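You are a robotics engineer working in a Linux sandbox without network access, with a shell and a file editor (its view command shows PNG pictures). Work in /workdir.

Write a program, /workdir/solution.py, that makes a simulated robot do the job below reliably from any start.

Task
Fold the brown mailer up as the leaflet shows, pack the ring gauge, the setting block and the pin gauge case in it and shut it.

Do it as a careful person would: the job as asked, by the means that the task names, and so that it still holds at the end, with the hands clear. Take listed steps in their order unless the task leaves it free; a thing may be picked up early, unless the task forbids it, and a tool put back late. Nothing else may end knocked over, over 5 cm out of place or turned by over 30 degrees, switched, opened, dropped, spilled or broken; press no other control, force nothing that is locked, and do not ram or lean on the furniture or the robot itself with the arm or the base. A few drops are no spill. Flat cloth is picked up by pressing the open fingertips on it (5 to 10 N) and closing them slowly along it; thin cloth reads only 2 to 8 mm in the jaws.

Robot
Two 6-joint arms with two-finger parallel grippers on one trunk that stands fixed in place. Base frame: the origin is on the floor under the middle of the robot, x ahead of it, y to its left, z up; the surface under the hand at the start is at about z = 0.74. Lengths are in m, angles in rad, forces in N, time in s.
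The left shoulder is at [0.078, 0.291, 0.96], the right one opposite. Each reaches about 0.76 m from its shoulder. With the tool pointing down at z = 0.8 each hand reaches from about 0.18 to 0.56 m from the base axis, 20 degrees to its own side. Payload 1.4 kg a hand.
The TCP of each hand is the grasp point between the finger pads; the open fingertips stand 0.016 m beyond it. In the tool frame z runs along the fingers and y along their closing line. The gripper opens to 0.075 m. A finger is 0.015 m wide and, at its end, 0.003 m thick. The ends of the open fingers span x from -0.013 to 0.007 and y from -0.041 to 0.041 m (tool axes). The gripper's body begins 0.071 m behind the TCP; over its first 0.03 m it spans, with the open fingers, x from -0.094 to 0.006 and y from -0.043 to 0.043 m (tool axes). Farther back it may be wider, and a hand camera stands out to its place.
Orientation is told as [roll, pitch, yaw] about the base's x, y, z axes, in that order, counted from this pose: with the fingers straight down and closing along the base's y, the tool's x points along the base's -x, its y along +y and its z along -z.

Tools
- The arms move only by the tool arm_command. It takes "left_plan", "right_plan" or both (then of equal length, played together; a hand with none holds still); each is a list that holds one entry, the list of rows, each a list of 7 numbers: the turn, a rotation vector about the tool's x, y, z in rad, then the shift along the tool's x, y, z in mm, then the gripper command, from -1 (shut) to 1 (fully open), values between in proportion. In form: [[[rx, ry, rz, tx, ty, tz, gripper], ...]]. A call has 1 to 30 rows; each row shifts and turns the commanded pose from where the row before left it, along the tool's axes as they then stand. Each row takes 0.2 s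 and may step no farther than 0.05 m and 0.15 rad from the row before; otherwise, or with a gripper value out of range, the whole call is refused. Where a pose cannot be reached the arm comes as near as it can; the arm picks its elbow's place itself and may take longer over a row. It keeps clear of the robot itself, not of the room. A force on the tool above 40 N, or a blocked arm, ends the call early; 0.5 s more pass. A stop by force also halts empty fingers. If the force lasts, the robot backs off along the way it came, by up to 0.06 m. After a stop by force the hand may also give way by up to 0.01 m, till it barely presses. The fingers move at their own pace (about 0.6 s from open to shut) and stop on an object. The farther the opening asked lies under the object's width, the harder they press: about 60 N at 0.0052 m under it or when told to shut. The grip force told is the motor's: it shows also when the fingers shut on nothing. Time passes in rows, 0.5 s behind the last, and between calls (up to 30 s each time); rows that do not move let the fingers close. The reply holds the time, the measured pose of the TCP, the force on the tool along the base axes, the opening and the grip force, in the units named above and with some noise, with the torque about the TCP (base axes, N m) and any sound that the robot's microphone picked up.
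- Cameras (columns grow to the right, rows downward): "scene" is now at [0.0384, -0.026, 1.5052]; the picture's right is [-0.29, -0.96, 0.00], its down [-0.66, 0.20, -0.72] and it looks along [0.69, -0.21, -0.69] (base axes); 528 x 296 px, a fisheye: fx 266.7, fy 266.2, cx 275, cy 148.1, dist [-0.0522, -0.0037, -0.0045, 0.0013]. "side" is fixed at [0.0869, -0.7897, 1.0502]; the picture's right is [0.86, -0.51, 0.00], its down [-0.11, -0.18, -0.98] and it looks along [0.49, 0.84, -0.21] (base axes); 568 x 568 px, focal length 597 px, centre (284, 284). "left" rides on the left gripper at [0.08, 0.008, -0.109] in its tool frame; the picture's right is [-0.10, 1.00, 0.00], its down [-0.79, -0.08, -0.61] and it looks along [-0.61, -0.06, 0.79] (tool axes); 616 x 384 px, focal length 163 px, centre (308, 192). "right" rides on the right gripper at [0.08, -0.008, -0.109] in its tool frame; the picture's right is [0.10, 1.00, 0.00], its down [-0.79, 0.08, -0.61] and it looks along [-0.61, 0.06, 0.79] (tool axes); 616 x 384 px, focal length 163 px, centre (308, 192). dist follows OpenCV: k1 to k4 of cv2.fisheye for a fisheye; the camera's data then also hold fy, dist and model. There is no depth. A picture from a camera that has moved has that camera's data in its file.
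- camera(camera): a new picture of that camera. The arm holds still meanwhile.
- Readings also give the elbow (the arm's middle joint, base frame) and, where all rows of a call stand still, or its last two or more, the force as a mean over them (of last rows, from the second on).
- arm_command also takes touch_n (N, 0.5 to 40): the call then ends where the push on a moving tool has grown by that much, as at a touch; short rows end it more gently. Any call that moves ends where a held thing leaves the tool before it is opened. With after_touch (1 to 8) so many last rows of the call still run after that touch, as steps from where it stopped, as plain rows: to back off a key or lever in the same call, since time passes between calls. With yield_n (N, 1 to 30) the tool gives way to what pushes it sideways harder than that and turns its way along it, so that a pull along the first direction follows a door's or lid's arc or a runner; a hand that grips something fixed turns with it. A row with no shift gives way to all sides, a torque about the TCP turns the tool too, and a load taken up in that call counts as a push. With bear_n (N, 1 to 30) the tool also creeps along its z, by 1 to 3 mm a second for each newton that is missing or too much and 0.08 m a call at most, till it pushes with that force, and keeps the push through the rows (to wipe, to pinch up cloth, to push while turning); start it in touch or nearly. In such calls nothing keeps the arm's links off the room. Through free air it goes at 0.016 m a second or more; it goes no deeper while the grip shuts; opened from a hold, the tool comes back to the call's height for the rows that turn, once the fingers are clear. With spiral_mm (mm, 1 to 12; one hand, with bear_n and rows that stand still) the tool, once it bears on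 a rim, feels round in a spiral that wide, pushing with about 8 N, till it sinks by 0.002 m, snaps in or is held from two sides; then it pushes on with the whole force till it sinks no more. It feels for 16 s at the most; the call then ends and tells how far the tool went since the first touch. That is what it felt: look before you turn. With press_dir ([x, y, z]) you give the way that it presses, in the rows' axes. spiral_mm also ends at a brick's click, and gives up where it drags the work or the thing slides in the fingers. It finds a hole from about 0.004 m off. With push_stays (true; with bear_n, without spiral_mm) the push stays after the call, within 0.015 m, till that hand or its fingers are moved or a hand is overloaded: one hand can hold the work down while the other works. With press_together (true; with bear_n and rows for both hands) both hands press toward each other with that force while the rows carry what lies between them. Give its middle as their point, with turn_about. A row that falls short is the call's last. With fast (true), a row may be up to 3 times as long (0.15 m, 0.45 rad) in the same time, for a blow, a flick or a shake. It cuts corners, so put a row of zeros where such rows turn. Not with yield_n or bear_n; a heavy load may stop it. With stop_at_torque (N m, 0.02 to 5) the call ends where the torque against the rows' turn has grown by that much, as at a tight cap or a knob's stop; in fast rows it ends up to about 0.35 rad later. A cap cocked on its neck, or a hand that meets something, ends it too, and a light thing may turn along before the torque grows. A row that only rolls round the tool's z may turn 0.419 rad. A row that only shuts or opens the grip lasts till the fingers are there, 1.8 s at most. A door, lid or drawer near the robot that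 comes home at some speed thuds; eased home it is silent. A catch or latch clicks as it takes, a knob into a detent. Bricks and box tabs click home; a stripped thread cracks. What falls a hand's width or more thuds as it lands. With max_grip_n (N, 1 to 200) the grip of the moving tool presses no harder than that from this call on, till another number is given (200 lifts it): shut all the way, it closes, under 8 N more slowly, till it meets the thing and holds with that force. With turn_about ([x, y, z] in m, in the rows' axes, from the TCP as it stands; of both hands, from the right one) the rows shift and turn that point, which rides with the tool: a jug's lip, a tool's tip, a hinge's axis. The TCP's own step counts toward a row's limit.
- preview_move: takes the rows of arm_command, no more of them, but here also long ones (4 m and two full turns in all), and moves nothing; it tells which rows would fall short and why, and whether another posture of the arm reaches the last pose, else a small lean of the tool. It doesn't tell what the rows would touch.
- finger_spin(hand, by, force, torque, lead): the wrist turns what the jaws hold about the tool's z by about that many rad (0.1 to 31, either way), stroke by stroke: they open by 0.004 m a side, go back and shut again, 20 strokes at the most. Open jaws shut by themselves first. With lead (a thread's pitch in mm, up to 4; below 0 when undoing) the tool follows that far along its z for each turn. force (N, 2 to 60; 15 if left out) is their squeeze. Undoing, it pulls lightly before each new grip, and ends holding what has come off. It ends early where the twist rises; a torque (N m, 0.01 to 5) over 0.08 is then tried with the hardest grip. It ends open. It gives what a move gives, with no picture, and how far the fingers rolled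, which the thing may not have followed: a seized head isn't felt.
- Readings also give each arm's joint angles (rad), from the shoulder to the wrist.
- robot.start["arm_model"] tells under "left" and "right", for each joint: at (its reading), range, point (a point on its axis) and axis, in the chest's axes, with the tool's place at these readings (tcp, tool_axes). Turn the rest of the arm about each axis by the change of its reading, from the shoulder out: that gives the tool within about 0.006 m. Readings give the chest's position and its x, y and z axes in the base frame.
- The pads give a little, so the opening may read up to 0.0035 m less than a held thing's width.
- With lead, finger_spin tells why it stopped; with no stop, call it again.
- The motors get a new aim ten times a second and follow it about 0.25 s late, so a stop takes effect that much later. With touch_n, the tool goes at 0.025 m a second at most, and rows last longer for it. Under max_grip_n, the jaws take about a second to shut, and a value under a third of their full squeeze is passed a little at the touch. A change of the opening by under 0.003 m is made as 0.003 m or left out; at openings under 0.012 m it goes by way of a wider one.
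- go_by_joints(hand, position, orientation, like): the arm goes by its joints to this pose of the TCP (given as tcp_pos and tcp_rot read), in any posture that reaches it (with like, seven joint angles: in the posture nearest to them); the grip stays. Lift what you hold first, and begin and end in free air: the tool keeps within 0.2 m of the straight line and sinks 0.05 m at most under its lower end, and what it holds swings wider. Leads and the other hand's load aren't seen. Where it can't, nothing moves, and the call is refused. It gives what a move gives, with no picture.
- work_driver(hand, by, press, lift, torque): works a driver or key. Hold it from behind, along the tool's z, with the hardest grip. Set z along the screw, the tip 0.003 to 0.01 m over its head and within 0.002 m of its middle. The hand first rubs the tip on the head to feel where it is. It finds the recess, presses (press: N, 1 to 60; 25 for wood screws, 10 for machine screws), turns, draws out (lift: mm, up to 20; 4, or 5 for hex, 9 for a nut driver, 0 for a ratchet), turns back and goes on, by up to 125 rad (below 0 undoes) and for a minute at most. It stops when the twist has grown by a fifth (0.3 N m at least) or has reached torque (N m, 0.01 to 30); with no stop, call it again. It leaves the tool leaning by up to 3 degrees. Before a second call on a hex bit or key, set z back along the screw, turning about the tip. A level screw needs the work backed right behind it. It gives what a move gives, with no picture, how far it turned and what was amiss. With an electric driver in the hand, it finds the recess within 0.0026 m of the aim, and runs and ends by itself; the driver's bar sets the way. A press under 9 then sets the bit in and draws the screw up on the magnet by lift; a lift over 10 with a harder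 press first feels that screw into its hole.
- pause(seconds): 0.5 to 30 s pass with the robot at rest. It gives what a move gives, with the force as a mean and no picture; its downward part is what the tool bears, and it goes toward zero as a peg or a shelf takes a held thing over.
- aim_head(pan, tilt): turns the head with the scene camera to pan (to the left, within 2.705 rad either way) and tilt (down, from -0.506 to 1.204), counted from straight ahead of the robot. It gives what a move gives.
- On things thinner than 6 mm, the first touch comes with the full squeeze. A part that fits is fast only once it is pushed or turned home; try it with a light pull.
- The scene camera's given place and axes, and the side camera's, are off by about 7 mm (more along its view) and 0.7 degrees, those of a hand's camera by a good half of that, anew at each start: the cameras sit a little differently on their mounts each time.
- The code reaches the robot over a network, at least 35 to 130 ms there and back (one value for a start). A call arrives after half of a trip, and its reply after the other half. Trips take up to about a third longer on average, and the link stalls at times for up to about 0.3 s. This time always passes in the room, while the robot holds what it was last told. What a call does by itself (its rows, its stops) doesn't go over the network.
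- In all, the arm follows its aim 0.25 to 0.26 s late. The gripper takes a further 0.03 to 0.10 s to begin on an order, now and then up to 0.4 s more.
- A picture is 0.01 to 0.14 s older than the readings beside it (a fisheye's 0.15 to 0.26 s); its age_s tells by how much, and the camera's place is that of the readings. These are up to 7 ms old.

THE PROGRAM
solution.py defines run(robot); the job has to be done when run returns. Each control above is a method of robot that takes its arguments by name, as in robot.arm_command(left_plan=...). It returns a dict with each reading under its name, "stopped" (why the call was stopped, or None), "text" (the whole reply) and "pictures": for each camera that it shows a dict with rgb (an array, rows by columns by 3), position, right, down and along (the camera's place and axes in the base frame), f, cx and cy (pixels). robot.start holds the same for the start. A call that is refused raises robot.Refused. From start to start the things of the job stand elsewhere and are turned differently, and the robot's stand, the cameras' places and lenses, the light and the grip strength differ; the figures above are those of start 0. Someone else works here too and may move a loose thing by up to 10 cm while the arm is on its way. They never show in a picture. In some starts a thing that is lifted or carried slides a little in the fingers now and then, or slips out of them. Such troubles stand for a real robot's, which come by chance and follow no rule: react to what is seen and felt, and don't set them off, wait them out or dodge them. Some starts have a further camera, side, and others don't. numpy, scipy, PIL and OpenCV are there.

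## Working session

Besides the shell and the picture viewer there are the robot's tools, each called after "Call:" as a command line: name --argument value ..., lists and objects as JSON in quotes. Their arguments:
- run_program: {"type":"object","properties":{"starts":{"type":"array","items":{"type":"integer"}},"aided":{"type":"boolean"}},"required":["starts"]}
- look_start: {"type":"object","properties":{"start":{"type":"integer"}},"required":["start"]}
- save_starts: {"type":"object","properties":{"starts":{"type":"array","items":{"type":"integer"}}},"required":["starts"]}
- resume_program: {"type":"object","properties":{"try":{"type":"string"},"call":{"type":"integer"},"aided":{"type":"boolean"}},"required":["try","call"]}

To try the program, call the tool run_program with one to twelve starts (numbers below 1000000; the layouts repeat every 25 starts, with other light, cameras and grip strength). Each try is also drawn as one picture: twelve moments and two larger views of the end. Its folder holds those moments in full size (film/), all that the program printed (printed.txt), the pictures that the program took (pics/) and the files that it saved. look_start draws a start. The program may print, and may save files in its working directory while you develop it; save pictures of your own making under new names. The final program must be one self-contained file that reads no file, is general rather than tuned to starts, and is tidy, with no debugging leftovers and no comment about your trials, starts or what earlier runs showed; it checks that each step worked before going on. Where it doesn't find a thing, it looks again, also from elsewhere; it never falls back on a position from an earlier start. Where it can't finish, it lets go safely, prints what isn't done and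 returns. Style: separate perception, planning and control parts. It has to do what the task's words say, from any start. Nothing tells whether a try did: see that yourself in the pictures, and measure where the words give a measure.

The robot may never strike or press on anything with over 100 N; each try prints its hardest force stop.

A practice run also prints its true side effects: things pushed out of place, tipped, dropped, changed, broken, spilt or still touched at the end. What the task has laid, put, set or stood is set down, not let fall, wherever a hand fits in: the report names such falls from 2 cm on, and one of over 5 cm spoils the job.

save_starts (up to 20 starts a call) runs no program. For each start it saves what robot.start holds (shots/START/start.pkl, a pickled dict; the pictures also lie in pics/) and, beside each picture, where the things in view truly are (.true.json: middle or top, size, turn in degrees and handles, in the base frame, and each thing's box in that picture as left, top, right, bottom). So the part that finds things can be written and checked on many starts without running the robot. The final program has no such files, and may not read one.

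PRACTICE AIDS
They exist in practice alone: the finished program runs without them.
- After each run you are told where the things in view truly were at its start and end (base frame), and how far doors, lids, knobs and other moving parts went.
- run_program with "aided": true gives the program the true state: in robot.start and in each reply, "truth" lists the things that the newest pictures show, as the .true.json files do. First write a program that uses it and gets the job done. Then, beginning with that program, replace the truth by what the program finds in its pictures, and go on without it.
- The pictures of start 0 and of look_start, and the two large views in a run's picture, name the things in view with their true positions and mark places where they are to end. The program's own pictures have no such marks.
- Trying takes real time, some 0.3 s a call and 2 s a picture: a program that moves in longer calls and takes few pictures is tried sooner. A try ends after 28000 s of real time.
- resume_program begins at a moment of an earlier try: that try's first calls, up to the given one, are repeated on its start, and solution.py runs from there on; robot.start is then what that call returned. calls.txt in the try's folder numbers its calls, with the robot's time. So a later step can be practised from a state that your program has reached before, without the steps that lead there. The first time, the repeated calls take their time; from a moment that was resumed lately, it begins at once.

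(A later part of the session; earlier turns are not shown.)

```bash
cd /workdir && cat src/f_job.py
```

```text
# ----------------------------------------------------------------------------------------------------------------
# The job
# ----------------------------------------------------------------------------------------------------------------

TABLE = flat_frame(0, 0, 0)
HEAD_TILT = 1.1
TRIES, MISHAPS = 5, 10
UPRIGHT = {'front': (90, 55, 100), 'back': (90, 55, 100)}


class Job:
    """Does the steps in their order, looks after each, and repeats one that did not work."""

    def __init__(self, robot):
        self.robot, self.calibration = robot, Calibration()
        self.hands = Hands(robot, self.calibration)
        self.box = self.bench = self.places = self.place = self.held = self.lid = None
        self.angles, self.gauges, self.mishaps = dict(FLAT), {}, 0
        self.glimpses = {name: [] for name in GAUGES}

    def steps(self):
        return [('find the mailer', self.survey),
                ('clear the gauges out of the way', self.clear_table),
                ('raise the back wall', self.raise_back),
                ('raise the front wall', self.raise_front),
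                ('crease the back wall', self.crease_back),
                ('fold the left ears in', lambda: self.fold_ears('left')),
                ('fold the right ears in', lambda: self.fold_ears('right')),
                ('stand the back wall upright', self.clamp_back_wall),
                ('bend the lid out of the way', self.bend_lid_back),
                ('lock the left side wall', lambda: self.roll_side('left', lambda: self.hold('right', 'side'))),
                ('lock the right side wall', lambda: self.roll_side('right', self.clamp_side_wall)),
                *((f'pack the {name}', lambda name=name: self.pack(name)) for name in GAUGES),
                ('fold the left wing in', self.hold_lid),
                ('fold the right wing in', self.fold_right_wing),
                ('fold the tuck flap', self.fold_tuck),
                ('shut the lid', self.shut_lid)]

    # --- looking

    def picture(self, camera):
        reply = self.robot.camera(camera=camera)
        return self.calibration.correct(Picture(camera, reply['pictures'][camera], {**self.hands.reply, **reply}))

    def look(self, expected=None):
        """Measures the box frame, and the folds that expected names, each with its likely angle and its range."""
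        expected = expected or {}
        pictures = [self.picture(camera) for camera in ('scene', *(SIDE if expected else ()))]
        self.angles.update({name: likely for name, (likely, _, _) in expected.items()})
        self.box, self.angles = track_mailer(pictures, self.box, self.angles, {n: e[1:] for n, e in expected.items()})

    def gauge_picture(self, camera, name, inside=False):
        """A picture in which the mailer and the other gauges count as hidden; inside, the mailer's floor does not."""
        picture = self.picture(camera)
        picture.robot += mailer_parts(self.box, self.angles, FLAT if inside else PANELS) + [self.bench.leaflet()]
        picture.robot += [(frame, GAUGES[other].margin) for other, frame in self.gauges.items() if other != name]
        return picture

    def seek_on_bench(self, name, camera, passed_over=()):
        picture = self.gauge_picture(camera, name)
        picture.robot += [(frame, GAUGES[name].margin) for frame in passed_over]
        return find_gauge(picture, name, self.bench.area(), 0.56)

    def seek_in_tray(self, name, camera):
        x, y, _ = self.box.p
        return find_gauge(self.gauge_picture(camera, name, True), name, (x - 48, x + 48, y - 85, y + 85), 0.45, True)

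    def sightings(self, name, tray):
        """What one view after another finds of a gauge. The hands' far views come last, and tell each place once."""
        for posture, hand in zip((PARK, LOOK_OUT), SIDE):
            self.attempt(lambda: self.both(TABLE, [posture]))
            yield tray and self.seek_in_tray(name, 'scene') or self.seek_on_bench(name, 'scene')
            if tray:
                self.do(hand, [Stroke(30, OVER_TRAY)])
                found = self.seek_in_tray(name, hand)
                self.do(hand, [Stroke(30, OVER_TRAY[:1])])
                yield found
        for posture, hand in product((PARK, LOOK_OUT), SIDE):
            self.attempt(lambda: self.both(TABLE, [posture]))
            found = self.seek_on_bench(name, hand, self.glimpses[name])
            self.glimpses[name] += [found] if found else []
            yield found

    def locate(self, name, tray=False):
        """Seeks a gauge all over the bench, and in the tray if there is one."""
        found = next(filter(None, self.sightings(name, tray)), None)
        if not found:
            raise Trouble(f'the {name} is nowhere to be seen')
        self.gauges[name] = found

    # --- acting

    def do(self, hand, strokes):
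        self.hands.perform(hand, self.box, strokes)

    def both(self, frame, ways, step=30):
        self.hands.move({hand: [way.for_hand(hand).out_of(frame) for way in ways] for hand in SIDE}, step)

    def each(self, ways, step):
        """Moves both hands together, each through its own waypoints in the box frame."""
        self.hands.move({hand: [way.for_hand(hand).out_of(self.box) for way in ways[hand]] for hand in SIDE}, step)

    def in_box(self, hand):
        """A hand's waypoint in the box frame, told for the left hand."""
        return self.hands.aim(hand).out_of(self.box.inverse()).for_hand(hand)

    def hold(self, hand, where):
        """Holds the blank down with one hand, after dragging it back if it has strayed."""
        self.drag_to(self.place, 3)
        if self.held != (hand, where):
            self.let_go()
            self.held = hand, where
            self.do(hand, plan_hold(HOLDS[where]))

    def let_go(self):
        if not self.held:
            return
        (hand, where), self.held = self.held, None
        if where == 'wing':
            self.do(hand, plan_wing_release(self.lid) + plan_wing_trim(self.lid))
            self.look({'left wing': (90, 30, 130)})
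        else:
            self.do(hand, (plan_release if where in HOLDS else plan_unclamp)(self.in_box(hand)))
            self.look({'front': (84, 55, 95), 'back': (82, 55, 95), 'lid': (-18, -40, 10)} if where == 'ears' else None)

    def count(self, mishap):
        self.mishaps += 1
        if self.mishaps > MISHAPS:
            raise Trouble(f'too much went wrong; at last {mishap}')
        print('Trying again:', mishap)

    def recover(self):
        """Puts back a held gauge and takes both hands off the work, last the one that holds the mailer down."""
        if self.hands.carrying:
            name, hand, at = self.hands.carrying
            with suppress(Trouble):
                high = self.hands.aim(hand).shifted(0, 0, 110 - self.hands.tip(hand)[2])
                self.hands.move({hand: [high, at.opened(high.width).shifted(0, 0, 100)]}, 20)
                self.set_down(name, hand, at, (50, 20, 5), 24)
        self.held = self.hands.carrying = None
        x, y, _ = self.box.p if self.box else (0, 0, 0)
        for hand in sorted(SIDE, key=lambda hand: self.hands.aim(hand).force.any()):
            with suppress(Trouble):
                self.hands.back_off(hand)
            with suppress(Trouble):
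                self.hands.perform(hand, flat_frame(max(x, 300), y, 0), [Stroke(30, [STANDBY])])

    def attempt(self, action):
        """Does an action, and tells whether it went without a mishap."""
        try:
            action()
        except Mishap as mishap:
            self.count(mishap)
            self.recover()
            return False
        return True

    def insist(self, action, expected, done):
        """Repeats an action until the pictures show what it is meant to do."""
        for _ in range(TRIES):
            self.attempt(action)
            self.look(expected)
            if done():
                return
        raise Trouble(f'{TRIES} tries did not do it' + ''.join(f', {name} at {self.angles[name]:.0f}' for name in expected))

    def drag_to(self, goal, slack=1.4):
        def drag():
            holds = {hand: drag_hold(hand, self.box) for hand in SIDE}
            self.hands.move({hand: [hold.pressing(0, 0, 0).shifted(0, 0, z) for z in (90, 5)] for hand, hold in holds.items()})
            self.hands.move({hand: [hold] for hand, hold in holds.items()}, 5)
            for _ in range(8):
                before = self.hands.tips()
                self.hands.move(drag_leg({hand: self.hands.aim(hand) for hand in SIDE}, before, self.box, goal), 5)
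                self.box = dragged = carried_along(self.box, before, self.hands.tips())
                self.look()
                if close_together(self.box, goal, 1) or not close_together(self.box, dragged, 7):
                    break
            resting = {hand: self.hands.aim(hand)._replace(tip=tip, force=NO_FORCE) for hand, tip in self.hands.tips().items()}
            self.hands.move({hand: [resting[hand].shifted(0, 0, z) for z in (0, 8, 40, 90)] for hand in SIDE}, 12)
            self.both(goal, [STANDBY])
        self.place = goal
        if not close_together(self.box, goal, slack):
            self.let_go()
            self.insist(drag, {}, lambda: close_together(self.box, goal, slack))

    # --- getting ready

    def seek_blank(self):
        """Gives a picture of the head camera and the rough frame of the flat blank in it."""
        for posture in (PARK, LOOK_OUT):
            self.both(TABLE, [posture])
            overview = self.picture('scene')
            blank = find_blank(overview)
            if blank:
                return overview, blank
        raise Trouble('the blank is nowhere to be seen')

    def survey(self):
        """Finds the blank and the bench, and calibrates both arms against the blank's outline."""
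        self.robot.aim_head(pan=0, tilt=HEAD_TILT)
        overview, self.box = self.seek_blank()
        for _ in range(TRIES):
            self.calibration.forget()
            self.box = self.calibration.learn(overview, self.box)
            middle = work_places(find_bench(overview, self.box))[0].p[1]
            above = flat_frame(np.clip(self.box.p[0], 345, 390), middle, 0)
            for hand in SIDE:
                for view in CALIBRATION_WAYS:
                    self.hands.perform(hand, above, [Stroke(30, [view] * 2)])
                    self.box = self.calibration.learn(self.picture(hand), self.box)
                self.hands.perform(hand, TABLE, [Stroke(30, [PARK])])
            overview, blank = self.seek_blank()
            if self.calibration.sound() and close_together(blank, self.box, 3):
                self.bench = find_bench(overview, self.box)
                self.places = work_places(self.bench)
                return
            self.box = blank
        raise Trouble('the hand cameras do not make out the blank')

    def clear_table(self):
        for name in ('pin gauge case', 'setting block', 'ring gauge'):
            self.locate(name)
        in_the_way = folding_space(self.box, self.places)
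        for _, name in product(range(TRIES), GAUGES):
            if in_the_way(name, self.gauges[name].p):
                self.attempt(lambda: self.shift_gauge(name, in_the_way))
                self.locate(name)
        self.look()

    # --- folding the tray

    def raise_back(self):
        def lift_wing():
            self.hold('right', 'lid')
            self.do('left', plan_wing_lift(self.angles['left wing']))

        def lift_back():
            if self.angles['left wing'] < 12:
                self.insist(lift_wing, {'left wing': (24, 0, 45)}, lambda: self.angles['left wing'] >= 12)
            self.hold('right', 'base against the back' if self.box.p[0] > 295 else 'base near the beam')
            self.do('left', plan_back_lift())

        def bend_back():
            self.place = flat_frame(max(self.place.p[0], 300), self.place.p[1], 0)
            self.hold('right', 'side')
            self.do('left', plan_back_crease(self.angles['back'], False))
        self.drag_to(self.places[0])
        self.insist(lift_back, {'back': (45, 0, 70), 'lid': (0, -10, 40), 'left wing': (24, 0, 45)}, lambda: self.angles['back'] > 22)
        self.insist(bend_back, {'back': (62, 30, 85), 'lid': (0, -10, 40)}, lambda: self.angles['back'] > 45)

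    def raise_front(self):
        def lift():
            self.drag_to(self.place, 3)
            self.let_go()
            self.look({'back': (52, 25, 80)})
            back, hold = self.angles['back'], HOLDS['base against the front']
            self.do('right', plan_front_wait())
            self.do('left', plan_rock(back, self.angles['front']))
            self.do('right', [Stroke(5, [under_front(24)])])
            self.do('left', [Stroke(5, [on_lid(back + 8)])] + plan_hold(hold)[:1])
            self.held = 'left', 'base against the front'
            self.each({'left': [hold], 'right': [under_front(24, inward=4, lift=3.5)]}, 10)
            self.do('right', plan_front_lift())

        def crease():
            self.hold('right', 'side')
            self.do('left', plan_front_crease(self.angles['front']))
        self.drag_to(self.places[1])
        self.insist(lift, {'front': (40, 0, 70)}, lambda: self.angles['front'] > 22)
        self.insist(crease, {'front': (70, 20, 100)}, lambda: self.angles['front'] > 55)

    def crease_back(self):
        def crease():
            self.hold('right', 'side')
            self.do('left', plan_back_crease(self.angles['back'], True))
        self.insist(crease, {'back': (80, 40, 105), 'lid': (0, -10, 40)}, lambda: self.angles['back'] > 62)

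    def fold_ears(self, hand):
        for end, wall in ((1, 'back'), (-1, 'front')):
            def fold():
                self.hold(OTHER[hand], 'side')
                self.do(hand, plan_ear(end))
            ear = f'{hand} {wall} ear'
            self.insist(fold, {wall: (70, 40, 100), ear: (92, 0, 130)}, lambda: self.angles[ear] > 75)

    def clamp_back_wall(self):
        """Leaves the right hand holding the back wall upright by its ear."""
        def clamp():
            self.hold('left', 'side')
            self.do('right', plan_back_upright() + plan_front_upright() + plan_ear_clamp())
            self.do('left', plan_release(self.in_box('left')))
            self.held = 'right', 'ears'
        if self.held != ('right', 'ears') or self.angles['back'] < 83:
            self.insist(clamp, UPRIGHT, lambda: self.held and self.angles['back'] > 83)

    def clamp_side_wall(self):
        """Leaves the left hand holding the tray by its finished side wall."""
        if self.held != ('left', 'wall'):
            self.do('left', plan_wall_clamp())
            self.let_go()
            self.held = 'left', 'wall'

    def bend_lid_back(self):
        def bend():
            self.clamp_back_wall()
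            if self.angles['left wing'] > 10:
                self.do('left', plan_lid_push(142, 125, 110))
            self.do('left', plan_lid_push(10, 140, 122))
        self.insist(bend, {'back': (91, 60, 95), 'lid': (-15, -30, 20), 'left wing': (2, -25, 40)},
                    lambda: self.angles['back'] > 83 and self.angles['lid'] < -6 and self.angles['left wing'] < 14)

    def roll_side(self, hand, steady):
        outer, ridge, inner = (f'{hand} {part}' for part in ('outer', 'ridge', 'inner'))

        def curl():
            steady()
            self.do(hand, plan_curl(side_edge_height(hand, self.angles)))

        def roll():
            steady()
            self.hands.clicks = 0
            self.do(hand, plan_roll())
            self.hands.arms[hand].contact = RIDGE_CONTACT
            pressing = False
            for force in RIDGE_FORCES:
                try:
                    self.do(hand, ([] if pressing else plan_ridge_press()) + plan_ridge_cycle(force))
                    pressing = True
                except Mishap as mishap:
                    self.count(mishap)
                    pressing = False
                if self.hands.clicks >= 2:
                    break
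            self.do(hand, plan_ridge_release())
            self.hands.arms[hand].contact = FINGERTIP
        self.insist(curl, {inner: (20, 0, 60), ridge: (10, 0, 40)}, lambda: side_edge_height(hand, self.angles) > 25)
        self.insist(roll, {outer: (90, 0, 95), ridge: (90, 0, 100), inner: (90, 0, 120)}, lambda: self.hands.clicks >= 2)
        self.angles.update({part: 90 for part in (outer, ridge, inner, f'{hand} front ear', f'{hand} back ear')}, front=87, back=87)

    # --- packing

    def surroundings(self):
        return Surroundings(self.bench, self.box, self.angles, self.gauges)

    def take(self, name, leans):
        """Grips a gauge and lifts it a little. Gives the grasp, or None if the gauge cannot be reached so."""
        confirmed = None
        for _ in range(2 * TRIES):
            grasp = self.surroundings().grasp(name, leans)
            if not grasp:
                return None
            hand, at = grasp.hand, grasp.way
            self.hands.move({hand: [hover(at, 130), hover(at, 60)]})
            x, y, _ = self.gauges[name].p
            seen = find_gauge(self.gauge_picture(hand, name), name, (x - 30, x + 30, y - 30, y + 30), 0.42) or confirmed
            if seen:
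                self.gauges[name] = seen
                again = self.surroundings().grasp(name, leans)
                if not again or again.hand != hand or np.trace(again.way.R.T @ at.R) < 2.8:
                    self.hands.move({hand: [hover(at, 130)]})
                    continue
                grasp, at = again, again.way
                shut = GAUGES[name].width - 10
                self.hands.follow({hand: [hover(at, 30), at.shifted(0, 0, 6), at]}, 10)
                down = self.hands.aim(hand)
                self.hands.move({hand: [down.opened(shut + 10)] + [down.opened(shut)] * 3 + [down.opened(shut).shifted(0, 0, 12)]}, 5)
                if self.hands.grips(hand, GAUGES[name].width):
                    self.hands.carrying = name, hand, at
                    return grasp
                self.hands.move({hand: [down.opened(shut), down]}, 6)
            self.hands.move({hand: [hover(at, 130)]})
            self.locate(name)
            confirmed = np.linalg.norm(self.gauges[name].p - [x, y, 0]) < 8 and self.gauges[name]
        raise Trouble(f'the {name} could not be gripped')

    def carry(self, grasp, ways):
        """Lifts a gripped gauge just clear of the others and takes it through some waypoints."""
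        hand, width = grasp.hand, self.hands.aim(grasp.hand).width
        self.hands.follow({hand: [grasp.way.opened(width).shifted(0, 0, CARRY_HEIGHT)] * 2}, 10, UP)
        sag = self.hands.aim(hand).tip[2] - self.hands.tip(hand)[2]
        self.hands.move({hand: [way.opened(width).shifted(0, 0, sag) for way in ways]}, 15)

    def set_down(self, name, hand, at, heights, gap):
        """Lowers a held gauge until it bears on what is under it, and opens the jaws by a gap."""
        at = at.opened(GAUGES[name].width - 10)
        self.hands.follow({hand: [at.shifted(0, 0, z) for z in heights]}, 10)
        down = self.hands.aim(hand).shifted(0, 0, -heights[-1])
        self.hands.move({hand: [down.pressing(0, 0, -3)]}, 3)
        self.hands.carrying = None
        free = down.opened(GAUGES[name].width + gap)._replace(tip=self.hands.tip(hand) + UP)
        self.hands.move({hand: [down, free, free]}, 3)
        self.hands.move({hand: [free.shifted(0, 0, 25), free.shifted(0, 0, 105)]}, 10)

    def shift_gauge(self, name, in_the_way):
        """Moves a gauge, low over the table, to a free place within easy reach."""
        grasp = self.take(name, (-12, 0, 12, PACKING_LEAN, 36, 46))
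        if grasp:
            at = self.surroundings().parking_way(name, grasp, in_the_way)
            self.carry(grasp, [at.shifted(0, 0, CARRY_HEIGHT)])
            self.set_down(name, grasp.hand, at, (20, 5), 24)

    def pack(self, name):
        def put_in():
            grasp = self.take(name, (PACKING_LEAN,))
            if not grasp:
                return self.shift_gauge(name, folding_space(self.box, [self.box] * 2))
            hand, at = grasp.hand, slot_way(name, self.box)
            beside = at.shifted(*(self.box.R[:, 1] * (SIDE[hand] * 215 - SLOTS[name])))
            self.carry(grasp, [beside.shifted(0, 0, CARRY_HEIGHT), beside.shifted(0, 0, 95), at.shifted(0, 0, 95)])
            self.set_down(name, hand, at, (85, 50, 18, 5), 6)
            self.do(hand, [Stroke(30, [STANDBY.shifted(0, -25, 20)])])
        self.attempt(self.let_go)
        for _ in range(TRIES + 2):
            self.locate(name, tray=True)
            if lies_in_tray(self.gauges[name], self.box):
                return
            self.attempt(put_in)
        raise Trouble(f'the {name} could not be packed')

    # --- shutting

    def pinch_wing(self, hand):
        """Folds a wing flat against the lid while the other hand, which holds the lid, pushes back."""
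        self.do(hand, plan_wing_approach(self.lid))
        ways, holder = [way.for_hand(hand).out_of(self.box) for way in wing_fold_ways(self.lid)], self.hands.aim(OTHER[hand])
        self.hands.move({hand: ways, OTHER[hand]: [holder.pressing(*(holder.force - 0.6 * way.force)) for way in ways]}, 6)

    def hold_lid(self):
        """Leaves the left hand holding the open lid, with the left wing folded against it."""
        def pinch():
            self.let_go()
            self.both(self.box, [STANDBY])
            self.look({'lid': (-16, -35, 10), 'tuck': (0, -20, 30)})
            self.lid = np.clip(self.angles['lid'], -14, -6)
            self.do('right', plan_tuck_clamp(self.lid))
            self.pinch_wing('left')
            self.do('left', [Stroke(4, [bearing(wing_way(self.lid, 180), 14)])])
            self.do('right', plan_tuck_unclamp(self.lid))
            self.held, self.angles['left wing'] = ('left', 'wing'), 172
        if self.held != ('left', 'wing'):
            self.insist(pinch, {'lid': (-14, -25, 10)}, lambda: self.held and 1.3 * CARD < self.hands.width('left') < 4 * CARD)

    def fold_right_wing(self):
        def fold():
            self.hold_lid()
            self.pinch_wing('right')
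            self.do('right', plan_wing_release(self.lid) + [Stroke(30, [STANDBY])])
        self.insist(fold, {'lid': (-14, -25, 10), 'right wing': (90, 0, 130)}, lambda: self.angles['right wing'] > 72)

    def fold_tuck(self):
        """Leaves the right hand astride the lid and its folded tuck flap."""
        def fold():
            self.hold_lid()
            self.do('right', plan_tuck_fold(self.lid))
        self.insist(fold, {'lid': (-14, -25, 10), 'tuck': (112, 0, 130)}, lambda: self.held and self.angles['tuck'] > 85)
        self.let_go()

    def shut_lid(self):
        self.do('right', plan_shut(self.lid))
        self.look({'lid': (90, 20, 95), 'tuck': (90, 40, 120)})
        if self.angles['lid'] < 78:
            raise Trouble('the lid does not stay shut')


def run(robot):
    job = Job(robot)
    steps = job.steps()
    for number, (name, step) in enumerate(steps):
        try:
            step()
        except Exception as trouble:
            print(f'Could not {name}: {trouble}. Not done:', '; '.join(name for name, _ in steps[number:]))
            with suppress(robot.Refused):
                job.recover()
            return
    print('The mailer is folded, packed and shut.')
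```

```bash
cd /workdir && ls -d */ | head -30; ls runs 2>/dev/null | tail -8; cat dev/l.sh dev/s.sh dev/b.sh
```

```text
dev/
pics/
runs/
shots/
src/
start0/
111_start29
112_start29
113_start35
113_start36
113_start37
113_start38
113_start40
113_start41
#!/bin/bash
# l.sh RUN START [from to]: brief log, or all lines of calls from..to
d=$(ls -d /workdir/runs/$1_start$2)
if [ -z "$3" ]; then grep -E '^(\*|!!)' $d/log.txt | cut -c1-220; else awk -v a=$3 -v b=$4 '{ if (match($0,/^#[0-9]+/)) n=substr($0,2,RLENGTH-1)+0; if (n>=a && n<=b) print }' $d/log.txt | cut -c1-260; fi
#!/bin/bash
# s.sh RUN: one-glance summary of all starts of a run
for d in /workdir/runs/$1_start*; do echo "== $(basename $d): $(grep -c 'click' $d/log.txt) click calls; ridge cycles $(awk '/== lock the left/{k=1} /== lock the right/{k=2} /38 -?110 17.*w1[5-9] /{n[k]++} END{print n[1] "," n[2]}' $d/log.txt)"
grep -E '^(\* (PRINT|CRASH|end|tray)|!! )' $d/log.txt | grep -v -e "heard: click" -e "PRINT DONE" | sed -E 's/; the commanded.*//; s/ (L|R)(fe|be|o)=(89|90)//g' | cut -c1-150; done
#!/bin/bash
# b.sh final | b.sh TRUTH(0/1) ["stop after step"] [experiment file]
cd /workdir; export LC_ALL=C
if [ "$1" = final ]; then cat src/*.py > solution.py; else (cat src/*.py; echo "USE_TRUTH, STOP_AFTER = $1, '$2'"; cat dev/hooks.py $3) > solution.py; fi
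python3 -c "import ast;ast.parse(open('/workdir/solution.py').read())"; wc -l solution.py
```

```bash
cd /workdir && cat src/d_plan.py
```

```text
# ----------------------------------------------------------------------------------------------------------------
# Planning: strokes in the box frame. All are told for the left hand; the right hand plays them mirrored.
# ----------------------------------------------------------------------------------------------------------------

UP, NO_FORCE, MIRROR = vec(0, 0, 1), vec(0, 0, 0), vec(1, -1, 1)
OPEN = 75.0
PAD = 7                 # half the width of a fingertip
HINGE_X, WALL_Y, WALL_HEIGHT, LID_LENGTH = 61.5, 100, 74.5, 119


class Way(namedtuple('Way', 'tip R width force', defaults=(0.0, NO_FORCE))):
    """A waypoint: the point between the fingertips, the tool's axes, the opening and the force to press with."""

    def shifted(self, *shift):
        return self._replace(tip=self.tip + shift)

    def pressing(self, *force):
        return self._replace(force=vec(*force))

    def opened(self, width):
        return self._replace(width=float(width))

    def out_of(self, frame):
        """The same waypoint, given in a frame, told in that frame's parent."""
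        return Way(frame.point(self.tip), frame.R @ self.R, self.width, frame.R @ self.force)

    def for_hand(self, hand):
        flip = MIRROR if hand == 'right' else np.ones(3)
        return Way(self.tip * flip, self.R * np.outer(flip, flip), self.width, self.force * flip)

    def toward(self, other, part):
        spin = Rotation.from_matrix(self.R.T @ other.R).as_rotvec()
        return Way(self.tip + (other.tip - self.tip) * part, self.R @ Rotation.from_rotvec(spin * part).as_matrix(),
                   self.width + (other.width - self.width) * part, self.force + (other.force - self.force) * part)

    def joints(self, hand):
        return inverse(hand, Frame(self.tip - self.R @ FINGERTIP, self.R))

    def within_reach(self, hand):
        """The same waypoint, leaned as little as is needed to keep the joints off their ends."""
        way = self
        for _ in range(20):
            if way.joints(hand)[1] > 4:
                break
            leaned = (way._replace(R=turn(axis, step) @ way.R) for axis in range(3) for step in (-1.5, 1.5))
            way = max(leaned, key=lambda way: way.joints(hand)[1])
        return way


# step: mm a row. grip: the most that the jaws may press. stray: how far from its aim the tip may end.
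# dwell: seconds to stay at the end, since a crease takes time to set.
Stroke = namedtuple('Stroke', 'step ways grip stray dwell', defaults=(None, None, None))


def attitude(camera, out, back):
    """Tool axes. camera: where the hand's camera stands (180 toward the robot, 90 toward the hand's own side);
    out and back: how far the hand leans to its own side and toward the robot."""
    return turn(0, -out) @ turn(1, -back) @ turn(2, camera - 180) @ TOOL_DOWN


def way(tip, lean, width=0, force=NO_FORCE):
    return Way(vec(*tip), attitude(*lean), float(width), vec(*force))


def sweep(first, last, step):
    return np.linspace(first, last, int(np.ceil(abs(last - first) / step)) + 1)


PARK = way((370, 345, 265), (180, -12, 15))                 # in the table frame: out of the head camera's view
LOOK_OUT = way((340, 250, 220), (180, 0, 20), OPEN)         # in the table frame: a second place to look from
STANDBY = way((0, 240, 120), (110, 28, 8), 70)
CALIBRATION_WAYS = [way(tip, lean, OPEN) for tip, lean in (
    ((20, 170, 110), (180, 0, 0)), ((50, 60, 90), (180, 10, 30)), ((60, 180, 100), (180, 55, 12)),
    ((0, 60, 100), (235, 30, 15)), ((10, 40, 80), (140, 15, 25)), ((-40, 110, 90), (90, 10, 10)),
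    ((10, 190, 110), (90, 42, 0)), ((70, 180, 100), (72, 45, 22)), ((70, 130, 130), (100, 65, 8)))]


def work_places(bench):
    """Where the blank has to lie to raise its lid, and where for all the rest: clear of the leaflet, the table's
    edge, the wall and the robot's own beam."""
    y = min(0, bench.left - 500)
    return [flat_frame(x, y, 0) for x in (min(max(335, bench.near + 35), bench.far - 335), max(375, bench.near + 70))]


# --- holding and dragging the flat parts

def touch_down(x, y, lean, width, force):
    """The waypoint with the lowest corner of the fingertips on flat card."""
    axes = attitude(*lean)
    return Way(vec(x, y, CARD + PAD * abs(axes[2, 0]) + (width / 2 + 3) * abs(axes[2, 1])), axes, width, vec(*force))


HOLDS = {'lid': touch_down(190, 5, (160, 35, 30), 0, (0, -3, -12)),
         'base against the back': touch_down(0, -10, (90, 30, 10), 0, (0, 0, -16)),
         'base near the beam': touch_down(0, -10, (90, 30, 3), 0, (0, 0, -16)),
         'base against the front': touch_down(5, 0, (125, 40, -10), 0, (-3, 0, -16)),
         'side': touch_down(-10, 187, (90, 41, 0), 65, (0, 0, -16))}
DRAG_FORCE = vec(0, 0, -5)


def drag_hold(hand, box):
    """Where a hand presses on the blank to drag it, in the table frame."""
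    hold = touch_down(ramp(box.p[0], 320, 20, 350, 0), 135, (80, 20, 0), 0, DRAG_FORCE).for_hand(hand)
    return hold._replace(tip=box.point(hold.tip))


def plan_hold(hold):
    free = hold.pressing(0, 0, 0)
    return [Stroke(30, [free.shifted(0, 0, z) for z in (100, 42, 5)]), Stroke(10, [hold.pressing(0, 0, hold.force[2]), hold])]


def plan_release(hold):
    free = hold.pressing(0, 0, 0)
    return [Stroke(15, [free.shifted(0, 0, z) for z in (0, 8, 50)]), Stroke(30, [free.shifted(0, 0, 100), STANDBY])]


def drag_leg(aims, tips, box, goal):
    """The next table-frame waypoints of two hands that press on the blank and drag it toward a goal."""
    def shifts(frame):
        return {hand: frame.point(box.local(tip)) - tip for hand, tip in tips.items()}
    part = min(1, 30 / max(np.linalg.norm(shift) for shift in shifts(goal).values()))
    leg = shifts(flat_frame(*(flat_pose(box) + part * (flat_pose(goal) - flat_pose(box)))))
    return {hand: [aims[hand].shifted(*shift).pressing(*(DRAG_FORCE + 2.5 * shift / max(np.linalg.norm(shift), 8)))]
            for hand, shift in leg.items()}


def close_together(box, other, slack):
    return (np.abs(flat_pose(box) - flat_pose(other)) < slack * vec(5, 9, 2)).all()


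def carried_along(box, before, after):
    """Where the blank is once two fingertips on it have gone from some places to others."""
    a, b = (np.array([tips[hand] * [1, 1, 0] for hand in SIDE]) for tips in (before, after))
    spin = turn(2, atan2(*(b[0] - b[1])[1::-1]) - atan2(*(a[0] - a[1])[1::-1]))
    return Frame(b.mean(0) - spin @ a.mean(0), spin).then(box)


# --- lifting a flap off the table by its cut edge, with the inner face of one open finger

def edge_way(hinge, outward, angle, radius, lean, width, lift=0, inward=0, down=0, deep=0):
    """lift, inward and down are forces; deep is how far the fingertip reaches past the edge."""
    radial, normal = outward * cos(angle) + UP * sin(angle), UP * cos(angle) - outward * sin(angle)
    axes = attitude(*lean)
    to_middle = -axes[:, 1] * np.sign(axes[:, 1] @ outward)
    tip = hinge + radius * radial + to_middle * width / 2 + axes[:, 2] * deep + UP * PAD * abs(axes[2, 0])
    return Way(tip, axes, width, normal * lift - radial * inward - UP * down)


def plan_catch(edge, angle, length, down, inward):
    """Brings the finger to the edge of a flap: along the table if the flap lies on or near it."""
    down *= ramp(angle, 2, 1, 4, 0.3, 9, 0.3, 10, 0)
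    beside = edge(angle, length + 8)
    slide = [edge(angle, length + 8 * (1 - k), down=down * (0.7 + 0.3 * k), inward=inward * k) for k in sweep(0, 1, 0.125)]
    return [Stroke(30, [beside.shifted(0, 0, 60), beside.shifted(0, 0, 8)]),
            Stroke(5, [beside] + slide + slide[-1:] * 2 + [edge(angle, length, down=down / 2, inward=inward)])]


def gap_under(angle, length):
    """How far a fingertip can reach below the edge of a flap that has been lifted before."""
    return np.clip(length * sin(angle), 0, 11)


def plan_wing_lift(angle):
    """Bends the lid's wing up, so that fingers can slide under the lid."""
    def edge(a, radius=65.5, **forces):
        return edge_way(vec(203, 92, 0), vec(0, 1, 0), a, radius, (180, 7 + 0.3 * a, 20), 70, deep=gap_under(angle, 65), **forces)

    def rise(first, last):
        return [edge(a, inward=ramp(a, 20, 8, 50, 5.6), lift=ramp(a, 0, 0, 14, 3)) for a in sweep(first, last, 5)]
    off = edge(25, 76)
    return [Stroke(30, [way((150, 190, 100), (180, 7, 20), 70)]), *plan_catch(edge, angle, 65.5, 6, 8),
            Stroke(8, rise(angle, 30), stray=22), Stroke(8, rise(30, 66)),
            Stroke(8, [edge(40, inward=4, lift=1), edge(25, inward=1), off, off.shifted(0, 0, 15), off.shifted(0, 0, 50)]),
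            Stroke(30, [STANDBY])]


def front_edge(angle, radius, y, width, out=5, **more):
    lean = (90, out, ramp(angle, 20, 22, 45, 24, 90, 10, 136, 8, 160, 0))
    return edge_way(vec(-HINGE_X, y, 0), vec(-1, 0, 0), angle, radius, lean, width, **more)


ABOVE_FRONT = way((-100, 150, 125), (90, 15, 7), 50)


def under_front(angle, radius=73, **forces):
    return front_edge(angle, radius, 60, ramp(angle, 25, OPEN, 50, 42), 10, deep=ramp(angle, 35, 19, 70, 14), **forces)


def plan_front_wait():
    waiting = under_front(24).shifted(-24, 0, 0)
    return [Stroke(30, [ABOVE_FRONT, waiting.shifted(0, 0, 70), waiting.shifted(0, 0, 20)]), Stroke(10, [waiting])]


def on_lid(angle):
    return way(vec(HINGE_X, 30, HINGE_Z) + turn(1, -angle) @ vec(140, 0, 5.5), (110, 22, 22))


def plan_rock(back, front):
    """Presses the raised lid back a little: the blank rocks on the back wall's foot, and its front leaves the table."""
    return [Stroke(30, [way((40, 150, 160), (110, 25, 15)), on_lid(back + 12)]), Stroke(6, [on_lid(back - ramp(front, 8, 14, 22, 9))])]


def plan_front_lift():
    rise = [under_front(a, inward=ramp(a, 30, 4, 55, 4, 80, 0), lift=ramp(a, 30, 3.5, 70, 4.5)) for a in sweep(24, 85, 5)]
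    return [Stroke(7, rise), Stroke(10, [under_front(70), under_front(55), under_front(42), under_front(42, 84), under_front(48, 110)]),
            Stroke(30, [ABOVE_FRONT, STANDBY])]


def plan_front_crease(angle):
    """Folds the front wall far over, since card springs about halfway back."""
    def push(a, force):
        return front_edge(a, ramp(a, 75, 73, 105, 58), -45, ramp(a, 80, 40, 130, 50), 26, lift=force, deep=ramp(a, 75, 13, 105, 0),
                          inward=min(force, ramp(a, 50, 0, 60, 2.5, 100, 2.5, 115, 0)))
    start = min(angle, 60) - 5
    return [Stroke(30, [ABOVE_FRONT, push(start, 0).shifted(-8, 0, 50)]), Stroke(12, [push(start, 0).shifted(-8, 0, 0)]),
            Stroke(8, [push(a, ramp(a, start, 0, 80, 4)) for a in sweep(start, 134, 7)]), Stroke(4, [push(150, 19)] * 4 + [push(146, 11)], dwell=8),
            Stroke(10, [push(a, ramp(a, 70, 0, 136, 4)) for a in sweep(134, 55, 8)]),
            Stroke(30, [push(55, 0).shifted(-5, 0, 50), ABOVE_FRONT, STANDBY])]


def side_edge_height(hand, angles):
    inner = PANELS[f'{hand} inner']
    return panel_frames(flat_frame(0, 0, 0), angles)[f'{hand} inner'].point(vec(*inner.outline[-1], 0))[2]


def plan_curl(height):
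    """Bends the inner side wall, whose edge is at some height, further up, so that fingers can slide under it."""
    angle = ramp(height, 0, 0, 26, 20)

    def edge(a, radius=75, **forces):
        lean = (180, ramp(a, 0, 8, 50, 23, 84, 20), 22)
        return edge_way(vec(-12, 179, 0), vec(0, 1, 0), a, radius, lean, 45, deep=gap_under(angle, 75), **forces)
    rise = [edge(a, inward=ramp(a, 25, 7, 50, 5, 84, 3), lift=ramp(a, 0, 0, 20, 2.2)) for a in sweep(angle, 84, 4)]
    return [*plan_catch(edge, angle, 75, 2.5, 9), Stroke(8, rise),
            Stroke(8, [edge(67, inward=2, lift=1), edge(50, inward=1), edge(34), edge(34, 95)]), Stroke(30, [STANDBY.shifted(0, 40, 0)])]


# --- the back wall and the lid, pushed from behind

def behind_back(angle, radius, y, lean, force=0):
    radial, normal = vec(cos(angle), 0, sin(angle)), vec(-sin(angle), 0, cos(angle))
    tip = vec(HINGE_X, y, HINGE_Z) + radius * radial - ramp(angle, 0, 1.4, 60, 4, 120, 3, 180, 1.4) * normal
    return way(tip, lean, 0, force * normal)


def plan_back_lift():
    """Slides shut fingers under the raised wing and the lid, and lifts them with the back wall."""
    def push(a, force):
        return behind_back(a, ramp(a, 0, 140, 90, 135), 70, (180, ramp(a, 10, 58, 25, 66, 100, 60), ramp(a, 0, 10, 60, 5, 90, 0)), force)
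    lean = (180, 54, 10)
    return [Stroke(30, [way((190, 200, 80), (180, 40, 15)), way((200, 185, 30), lean)]),
            Stroke(10, [way((200, 175, 11), lean), way((200, 122, 10), lean)]),
            Stroke(7, [way((200, 102, 14), (180, 56, 10), 0, (0, -1, 1)), way((199, 82, 22), (180, 58, 10), 0, (0, -1, 1))]),
            Stroke(10, [push(a, 2) for a in sweep(15, 86, 5)]), Stroke(15, [push(a, 0) for a in sweep(75, 35, 10)]),
            Stroke(30, [push(35, 0).shifted(0, 140, 0), way((100, 260, 130), (170, 45, 10)), STANDBY])]


def plan_back_crease(angle, fully):
    """Pushes the lid over toward the front; fully, it slides down to the back wall and presses that over too."""
    def push(a, force=0):
        lean = (180, ramp(a, 55, 63, 120, 58, 150, 45), ramp(a, 0, 10, 60, 5, 90, 0))
        return behind_back(a, ramp(a, 55, 140, 95, 165), ramp(a, 55, 70, 95, 30), lean, force)

    def press(a, force):
        return behind_back(a, 57, 20, (95, 28, -5), force)
    start = min(angle, 75) - 12
    aside = [way((100, 260, 130), (170, 45, 10)), push(start)._replace(tip=push(start).tip * [1, 0, 1] + [0, 205, 0])]
    strokes = [Stroke(30, aside), Stroke(15, [push(start)]),
               Stroke(10, [push(a, ramp(a, 50, 0, 100, 1.5)) for a in sweep(start, 125, 5)])]
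    if fully:
        slide = [behind_back(130, 155, 20, (145, 48, 0), 1.5), behind_back(133, 120, 20, (110, 36, 0), 2),
                 behind_back(134, 85, 20, (100, 30, -3), 3), press(134, 4)]
        strokes += [Stroke(10, slide), Stroke(4, [press(148, 20)] * 4 + [press(142, 6)], dwell=8), Stroke(8, [press(138, 3)]),
                    Stroke(15, slide[::-1])]
    end = push(65 if fully else 50)
    return strokes + [Stroke(18, [push(a) for a in sweep(125, 65 if fully else 50, 10)]),
                      Stroke(30, [end.shifted(0, 145, 0), aside[0], STANDBY])]


def plan_back_upright():
    def push(a, y=132, force=0):
        return behind_back(a, 140, y, (180, 52, 10), force)
    return [Stroke(30, [way((70, 250, 90), (175, 50, 15)), push(52, 210), push(52)]),
            Stroke(8, [push(75), push(95, force=1)]), Stroke(5, [push(72)]),
            Stroke(30, [push(70, 210), way((70, 250, 130), (160, 45, 10)), STANDBY])]


def plan_front_upright():
    def at(x, z, force=0):
        return way((x, 60, z), (95, 22, 8), 0, (force, 0, 0))
    return [Stroke(30, [way((-80, 170, 120), (95, 25, 8)), at(-112, 95), at(-112, 52)]),
            Stroke(6, [at(-85, 54, 0.5), at(-62, 56, 1.5)]), Stroke(4, [at(-86, 56)]), Stroke(30, [at(-92, 110), STANDBY])]


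def plan_lid_push(y, z, x):
    """Bends the upright lid, or its wing, backward."""
    def at(x, y, force=0):
        return way((x, y, z), (180, ramp(y, 0, 22, 60, 10), 58), 0, (force, 0, 0))
    return [Stroke(30, [at(0, 190), at(20, y)]), Stroke(8, [at(x, y, 3)]), Stroke(10, [at(30, y)]), Stroke(30, [at(0, 190), STANDBY])]


# --- the ears

def plan_ear(end):
    """Folds the front (end -1) or back (end 1) ear in, right over to its wall."""
    def lean(a):
        if end < 0:
            return (ramp(a, 0, 253, 45, 240, 90, 240, 135, 100, 180, 90), ramp(a, 0, 36, 60, 42, 135, 45, 180, 32),
                    ramp(a, 0, 7, 40, 16, 90, 16, 112, 24, 135, 0, 180, -18))
        return (ramp(a, 90, 195, 135, 62), ramp(a, 40, 58, 60, 54, 150, 50),
                ramp(a, 0, 30, 30, 34, 90, 34, 110, 38, 135, 24, 150, 22, 180, 28))

    def push(a, force=0, radius=44, gap=0, height=22, least_lean=0):
        wall = ramp(a, 60, 80, 150, 72)
        up, inward = vec(end * cos(wall), 0, sin(wall)), vec(-end * sin(wall), 0, cos(wall))
        radial, normal = vec(0, cos(a), 0) + sin(a) * inward, vec(0, -sin(a), 0) + cos(a) * inward
        tip = vec(end * HINGE_X, WALL_Y, HINGE_Z) + height * up + radius * radial - (6 + gap) * normal
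        return way(tip, lean(max(a, least_lean)), 0, force * normal)
    beside = push(0, radius=95, gap=36)
    turn_round = way((-20, 245, 100), (200, 38, 15)) if end < 0 else way((70, 265, 100), (185, 48, 22))
    back_out = [push(a, ramp(a, 100, 0, 178, 1), least_lean=140) for a in sweep(170, 60, 7.5)]
    return [Stroke(30, [turn_round, beside.shifted(0, 15, 25), beside]), Stroke(15, [push(0, gap=36)]),
            Stroke(7, [push(a, 2) for a in sweep(0, 178, 7.5)]), Stroke(6, back_out),
            Stroke(20, [push(50, radius=90, height=30, least_lean=140)]), Stroke(30, [way((0, 230, 70), (100, 48, 8)), STANDBY])]


def over_ears(x, z, width, down=0):
    return way((x, 98, z), (180, 0, 28), width, (0, 0, -down))


def plan_ear_clamp():
    """Pinches the back ear lightly and draws it down, which stands the back wall upright; then grips it."""
    x = 15
    held = over_ears(x, 11, 0).pressing(-2, 0, -14)
    return [Stroke(30, [way((-25, 200, 120), (180, 5, 25), 40), over_ears(-30, 110, 40), over_ears(x - 15, 80, 40)]),
            Stroke(12, [over_ears(x, 27, 40)]), Stroke(4, [over_ears(x, 27, 12)]), Stroke(3, [over_ears(x, 27, 0)] * 6, grip=6),
            Stroke(3, [over_ears(x, 14, 0, 3), over_ears(x, 11, 0, 7), over_ears(x, 11, 0, 11)]), Stroke(3, [held] * 4, grip=200)]


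def plan_wall_clamp():
    def at(z, width, down=0):
        return way((5, WALL_Y, z), (180, 0, 24), width, (0, 0, -down))
    return [Stroke(30, [way((-25, 200, 120), (180, 5, 25), 40), at(110, 40).shifted(-25, 0, 0)]),
            Stroke(10, [at(70, 40), at(30, 40), at(26, 20)]), Stroke(4, [at(26, 0)] * 3 + [at(26, 0, 12)])]


def plan_unclamp(clamp):
    free = clamp.pressing(0, 0, 0)
    return [Stroke(5, [free, free.opened(34).shifted(0, 0, 2)], grip=200), Stroke(10, [over_ears(-5, 45, 34), over_ears(-20, 105, 34)]),
            Stroke(30, [way((-25, 200, 120), (180, 5, 25), 40), STANDBY])]


# --- the side walls

def plan_roll():
    """Raises the curled side wall with one finger, rolls its inner half over the ears and pinches both halves."""
    def finger(y, z, out, back, width, force=(0, 0)):
        return way((-2, y + cos(out) * width / 2, z - sin(out) * width / 2), (180, out, back), width, (0, *force))

    def rise(a):
        slope, reach = a + ramp(a, 0, 36, 20, 45), ramp(a, 70, 30, 90, 42)
        y = 103.3 + 78 * cos(a) + reach * cos(slope) + 4 * sin(slope)
        z = HINGE_Z + 78 * sin(a) + reach * sin(slope) - 4 * cos(slope)
        return finger(y, z, ramp(a, 15, 48, 70, 15), ramp(a, 0, 10, 50, 22), ramp(a, 35, 0, 75, OPEN), (-1.2 * sin(slope), 1.2 * cos(slope)))

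    def over(a):
        radius, force = ramp(a, 90, 52, 170, 56), ramp(a, 120, 3, 160, 1)
        y, z = WALL_Y - radius * sin(a) + 3 * cos(a), 76 + radius * cos(a) + 2 * sin(a)
        width = min(OPEN, 105 - y + ramp(a, 100, 26, 125, 10, 150, 0))
        return finger(y, z, ramp(a, 30, 15, 90, 3, 150, 0), 22, width, (-force * cos(a), -force * sin(a)))

    def pinch(width, z=18):
        return way((6, WALL_Y, z), (180, 0, 24), width)
    return [Stroke(30, [finger(285, 60, 30, 0, 0), finger(268, 18, 48, 0, 0)]), Stroke(15, [finger(230, 16, 48, 0, 0)]),
            Stroke(10, [rise(a) for a in sweep(5, 90, 5)]), Stroke(8, [over(a) for a in sweep(60, 120, 10)]),
            Stroke(4, [over(a) for a in sweep(125, 170, 5)] + [pinch(0)] * 4), Stroke(4, [pinch(30, 21).shifted(6, 4, 0)])]


RIDGE_CONTACT = vec(6, 0, -62)      # where the root of the fingers meets the wall's ridge, in the tool frame
RIDGE_FORCES = 17, 23, 27, 29, 30, 30, 31, 31, 32, 32, 33, 33, 34, 34


def on_ridge(z, width, down=0):
    return way((38, 110, z), (180, -4, 36), width, (0, 0, -down))


def plan_ridge_press():
    """Presses on the ridge while the fingers close slowly on the wall."""
    return [Stroke(4, [on_ridge(28, 36)]), Stroke(3, [on_ridge(19, 36), on_ridge(17, 36, 12), on_ridge(17, 36, 12)]),
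            Stroke(2, [on_ridge(17, width, 12) for width in (32, 28, 28, 24, 24, 20, 20, 16, 16, 12, 12, 0, 0)])]


def plan_ridge_cycle(force):
    """Pinching leads the tabs to their slots; with the pinch eased, the ears under the ridge can settle."""
    return [Stroke(3, [on_ridge(17, 0, force)] * 6), Stroke(3, [on_ridge(17, 16, force)] * 15)]


def plan_ridge_release():
    return [Stroke(4, [on_ridge(17, 40, 10), on_ridge(30, 40)]), Stroke(10, [over_ears(5, 60, 40), over_ears(-20, 105, 40)]),
            Stroke(30, [way((-25, 200, 120), (180, 5, 25), 40), STANDBY])]


# --- the lid

def lid_frame(lid):
    """z runs up the lid, x out of its outer face."""
    return Frame(vec(HINGE_X, 0, WALL_HEIGHT), turn(1, -lid))


def tuck_frame(lid, tuck):
    return lid_frame(lid).then(Frame(vec(0, 0, LID_LENGTH), turn(1, -tuck)))


def bearing(way, down):
    return way._replace(force=way.force - down * UP)


def tuck_clamp_way(lid, width, y=58):
    return way((0, y, 32), (90, 52, 0), width).out_of(tuck_frame(lid, 16))


def beside_tuck(lid, y):
    return tuck_clamp_way(lid, 60, y).shifted(12, 0, 0.3 * (y - 58))


def plan_tuck_clamp(lid):
    shut = tuck_clamp_way(lid, 0)
    return [Stroke(30, [way((40, 260, 220), (120, 40, 15), 60), beside_tuck(lid, 130)]), Stroke(12, [beside_tuck(lid, 58)]),
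            Stroke(4, [shut, shut, bearing(shut, 10)])]


def plan_tuck_unclamp(lid):
    clear = beside_tuck(lid, 130)
    return [Stroke(8, [tuck_clamp_way(lid, 0), tuck_clamp_way(lid, 30)]), Stroke(15, [clear, clear.shifted(-15, 60, -20)])]


def wing_way(lid, a, force=0, radius=None, gap=0):
    """One finger pushes the wing from behind; the other then passes behind the lid, and both pinch wing and lid."""
    radius = radius or ramp(a, 60, 44, 130, 32)
    x = -radius * sin(a) + ramp(a, 0, 5 + gap, 60, 3, 90, 0, 130, -2)
    y = 92 + radius * cos(a) + ramp(a, 0, 0, 60, 3, 90, 1.4, 180, 0)
    width = ramp(a, 0, 24, 60, 54, 100, 52, 125, 42) if a < 125 else (a < 178) * max(ramp(a, 125, 12, 160, 1.4) - x, 0)
    lean = (90, ramp(y, 60, 74, 150, 66), ramp(y, 100, 0, 140, 3, 200, 12))
    return way((x + width / 2, y, 38), lean, width, (-cos(a) * force, -sin(a) * force, 0)).out_of(lid_frame(lid))


def plan_wing_approach(lid):
    return [Stroke(30, [way((60, 280, 150), (120, 40, 15), 30), wing_way(lid, 0, radius=100, gap=20), wing_way(lid, 0, gap=20)]),
            Stroke(8, [wing_way(lid, 0)])]


def wing_fold_ways(lid):
    return [wing_way(lid, a, ramp(a, 0, 0, 15, 4, 110, 4.5, 140, 0)) for a in sweep(7.5, 180, 7.5)] + [wing_way(lid, 180)] * 3


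def plan_wing_release(lid):
    return [Stroke(4, [wing_way(lid, 180)]), Stroke(8, [wing_way(lid, a) for a in sweep(172.5, 60, 7.5)] + [wing_way(lid, 50, radius=100)]),
            Stroke(30, [way((0, 230, 150), (90, 40, 25))])]


def plan_wing_trim(lid):
    """Pushes a wing, which has set too far in while it was held, out again so that it comes to rest square to the lid."""
    def at(x, y, force=NO_FORCE):
        return way((x, y, 55), (90, 4, 66), 0, force).out_of(lid_frame(lid))

    def push(a, force):
        return at(-48 * sin(a) - 9 * cos(a), 92 + 48 * cos(a) - 9 * sin(a), force * vec(cos(a), sin(a), 0))
    return [Stroke(30, [at(-105, 170), at(-95, 45)]), Stroke(10, [at(-46, 45)]),
            Stroke(5, [push(a, ramp(a, 70, 4, 100, 3, 115, 0)) for a in sweep(115, 70, 9)]),
            Stroke(10, [push(100, 0), at(-95, 72)]), Stroke(30, [at(-105, 170), STANDBY])]


def astride(point, tilt, width, force):
    """A hand that comes from the side, with its closing line tilted in the box's x-z plane and centred on a point."""
    return way((0, 0, PAD * sin(35)), (90, 35, 0), width).out_of(Frame(point, turn(1, -tilt))).pressing(*force)


def tuck_way(lid, tuck, tilt, width=None, gap=0, reach=44, clear=0, fold=0, pull=0, close=0):
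    """One finger on the outside of the tuck flap, the other behind the lid. fold presses on the flap, pull along the
    lid and close on it."""
    flap, top = tuck_frame(lid, tuck), lid_frame(lid)
    if width is None:
        width = min((HINGE_Z + reach * sin(tuck) - HINGE_Z * cos(tuck)) / cos(lid - tilt) + gap, OPEN)
    middle = flap.point([HINGE_Z + clear, 0, reach]) + vec(cos(tilt), 0, sin(tilt)) * width / 2
    return astride(middle, tilt, width, -fold * flap.R[:, 0] - pull * top.R[:, 2] - close * top.R[:, 0])


def plan_tuck_fold(lid):
    above = tuck_way(lid, 0, 22, 10, reach=95, clear=25).shifted(0, 60, 0)
    fold = [tuck_way(lid, a, ramp(a, 0, 22, 110, 8), ramp(a, 0, 10, 60, 56), reach=ramp(a, 0, 50, 50, 44),
                     clear=ramp(a, 0, 12, 40, 4, 80, 1, 100, 0), fold=ramp(a, 0, 0, 15, 4.5)) for a in sweep(0, 110, 5)]
    return [Stroke(30, [way((40, 230, 240), (90, 40, 20), 20), above, tuck_way(lid, 0, 22, 10, reach=52, clear=25)]), Stroke(6, fold)]


def plan_shut(lid):
    """Swings the lid down with the tuck flap pinched to it, lets the flap in behind the front wall and presses."""
    def swing(a, squeeze=0):
        held = tuck_way(a, ramp(a, 0, 110, 20, 116), ramp(a, lid, 8, 10, 0, 30, 2, 66, 32), gap=ramp(a, lid, 12, 15, 0),
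                        pull=ramp(a, 0, 3, 35, 0.5), close=ramp(a, 15, 0, 40, 1))
        return held.opened(held.width - squeeze)

    def press(a, tilt, width, force):
        top = lid_frame(a)
        middle = top.point([HINGE_Z, 0, LID_LENGTH - 45]) - vec(cos(tilt), 0, sin(tilt)) * width / 2
        return astride(middle, tilt, width, -force * top.R[:, 0])
    home = [press(a, ramp(a, 70, 25, 90, 15), OPEN, ramp(a, 70, 3, 90, 8)) for a in sweep(74, 90, 4)]
    return [Stroke(5, [swing(a) for a in sweep(lid, 38, 4)[1:]]), Stroke(2, [swing(38, 9)] * 6, grip=12),
            Stroke(4, [swing(a, 9) for a in sweep(38, 66, 3)]), Stroke(3, [press(67, 30, 55, 2)]),
            Stroke(4, [press(70, 25, OPEN, 3)] + home + [press(90, 15, OPEN, 10)] * 2, grip=200),
            Stroke(8, [press(a, 15, OPEN, 0) for a in (90, 75, 50)]), Stroke(30, [way((0, 250, 170), (110, 25, 10), OPEN), STANDBY])]
```

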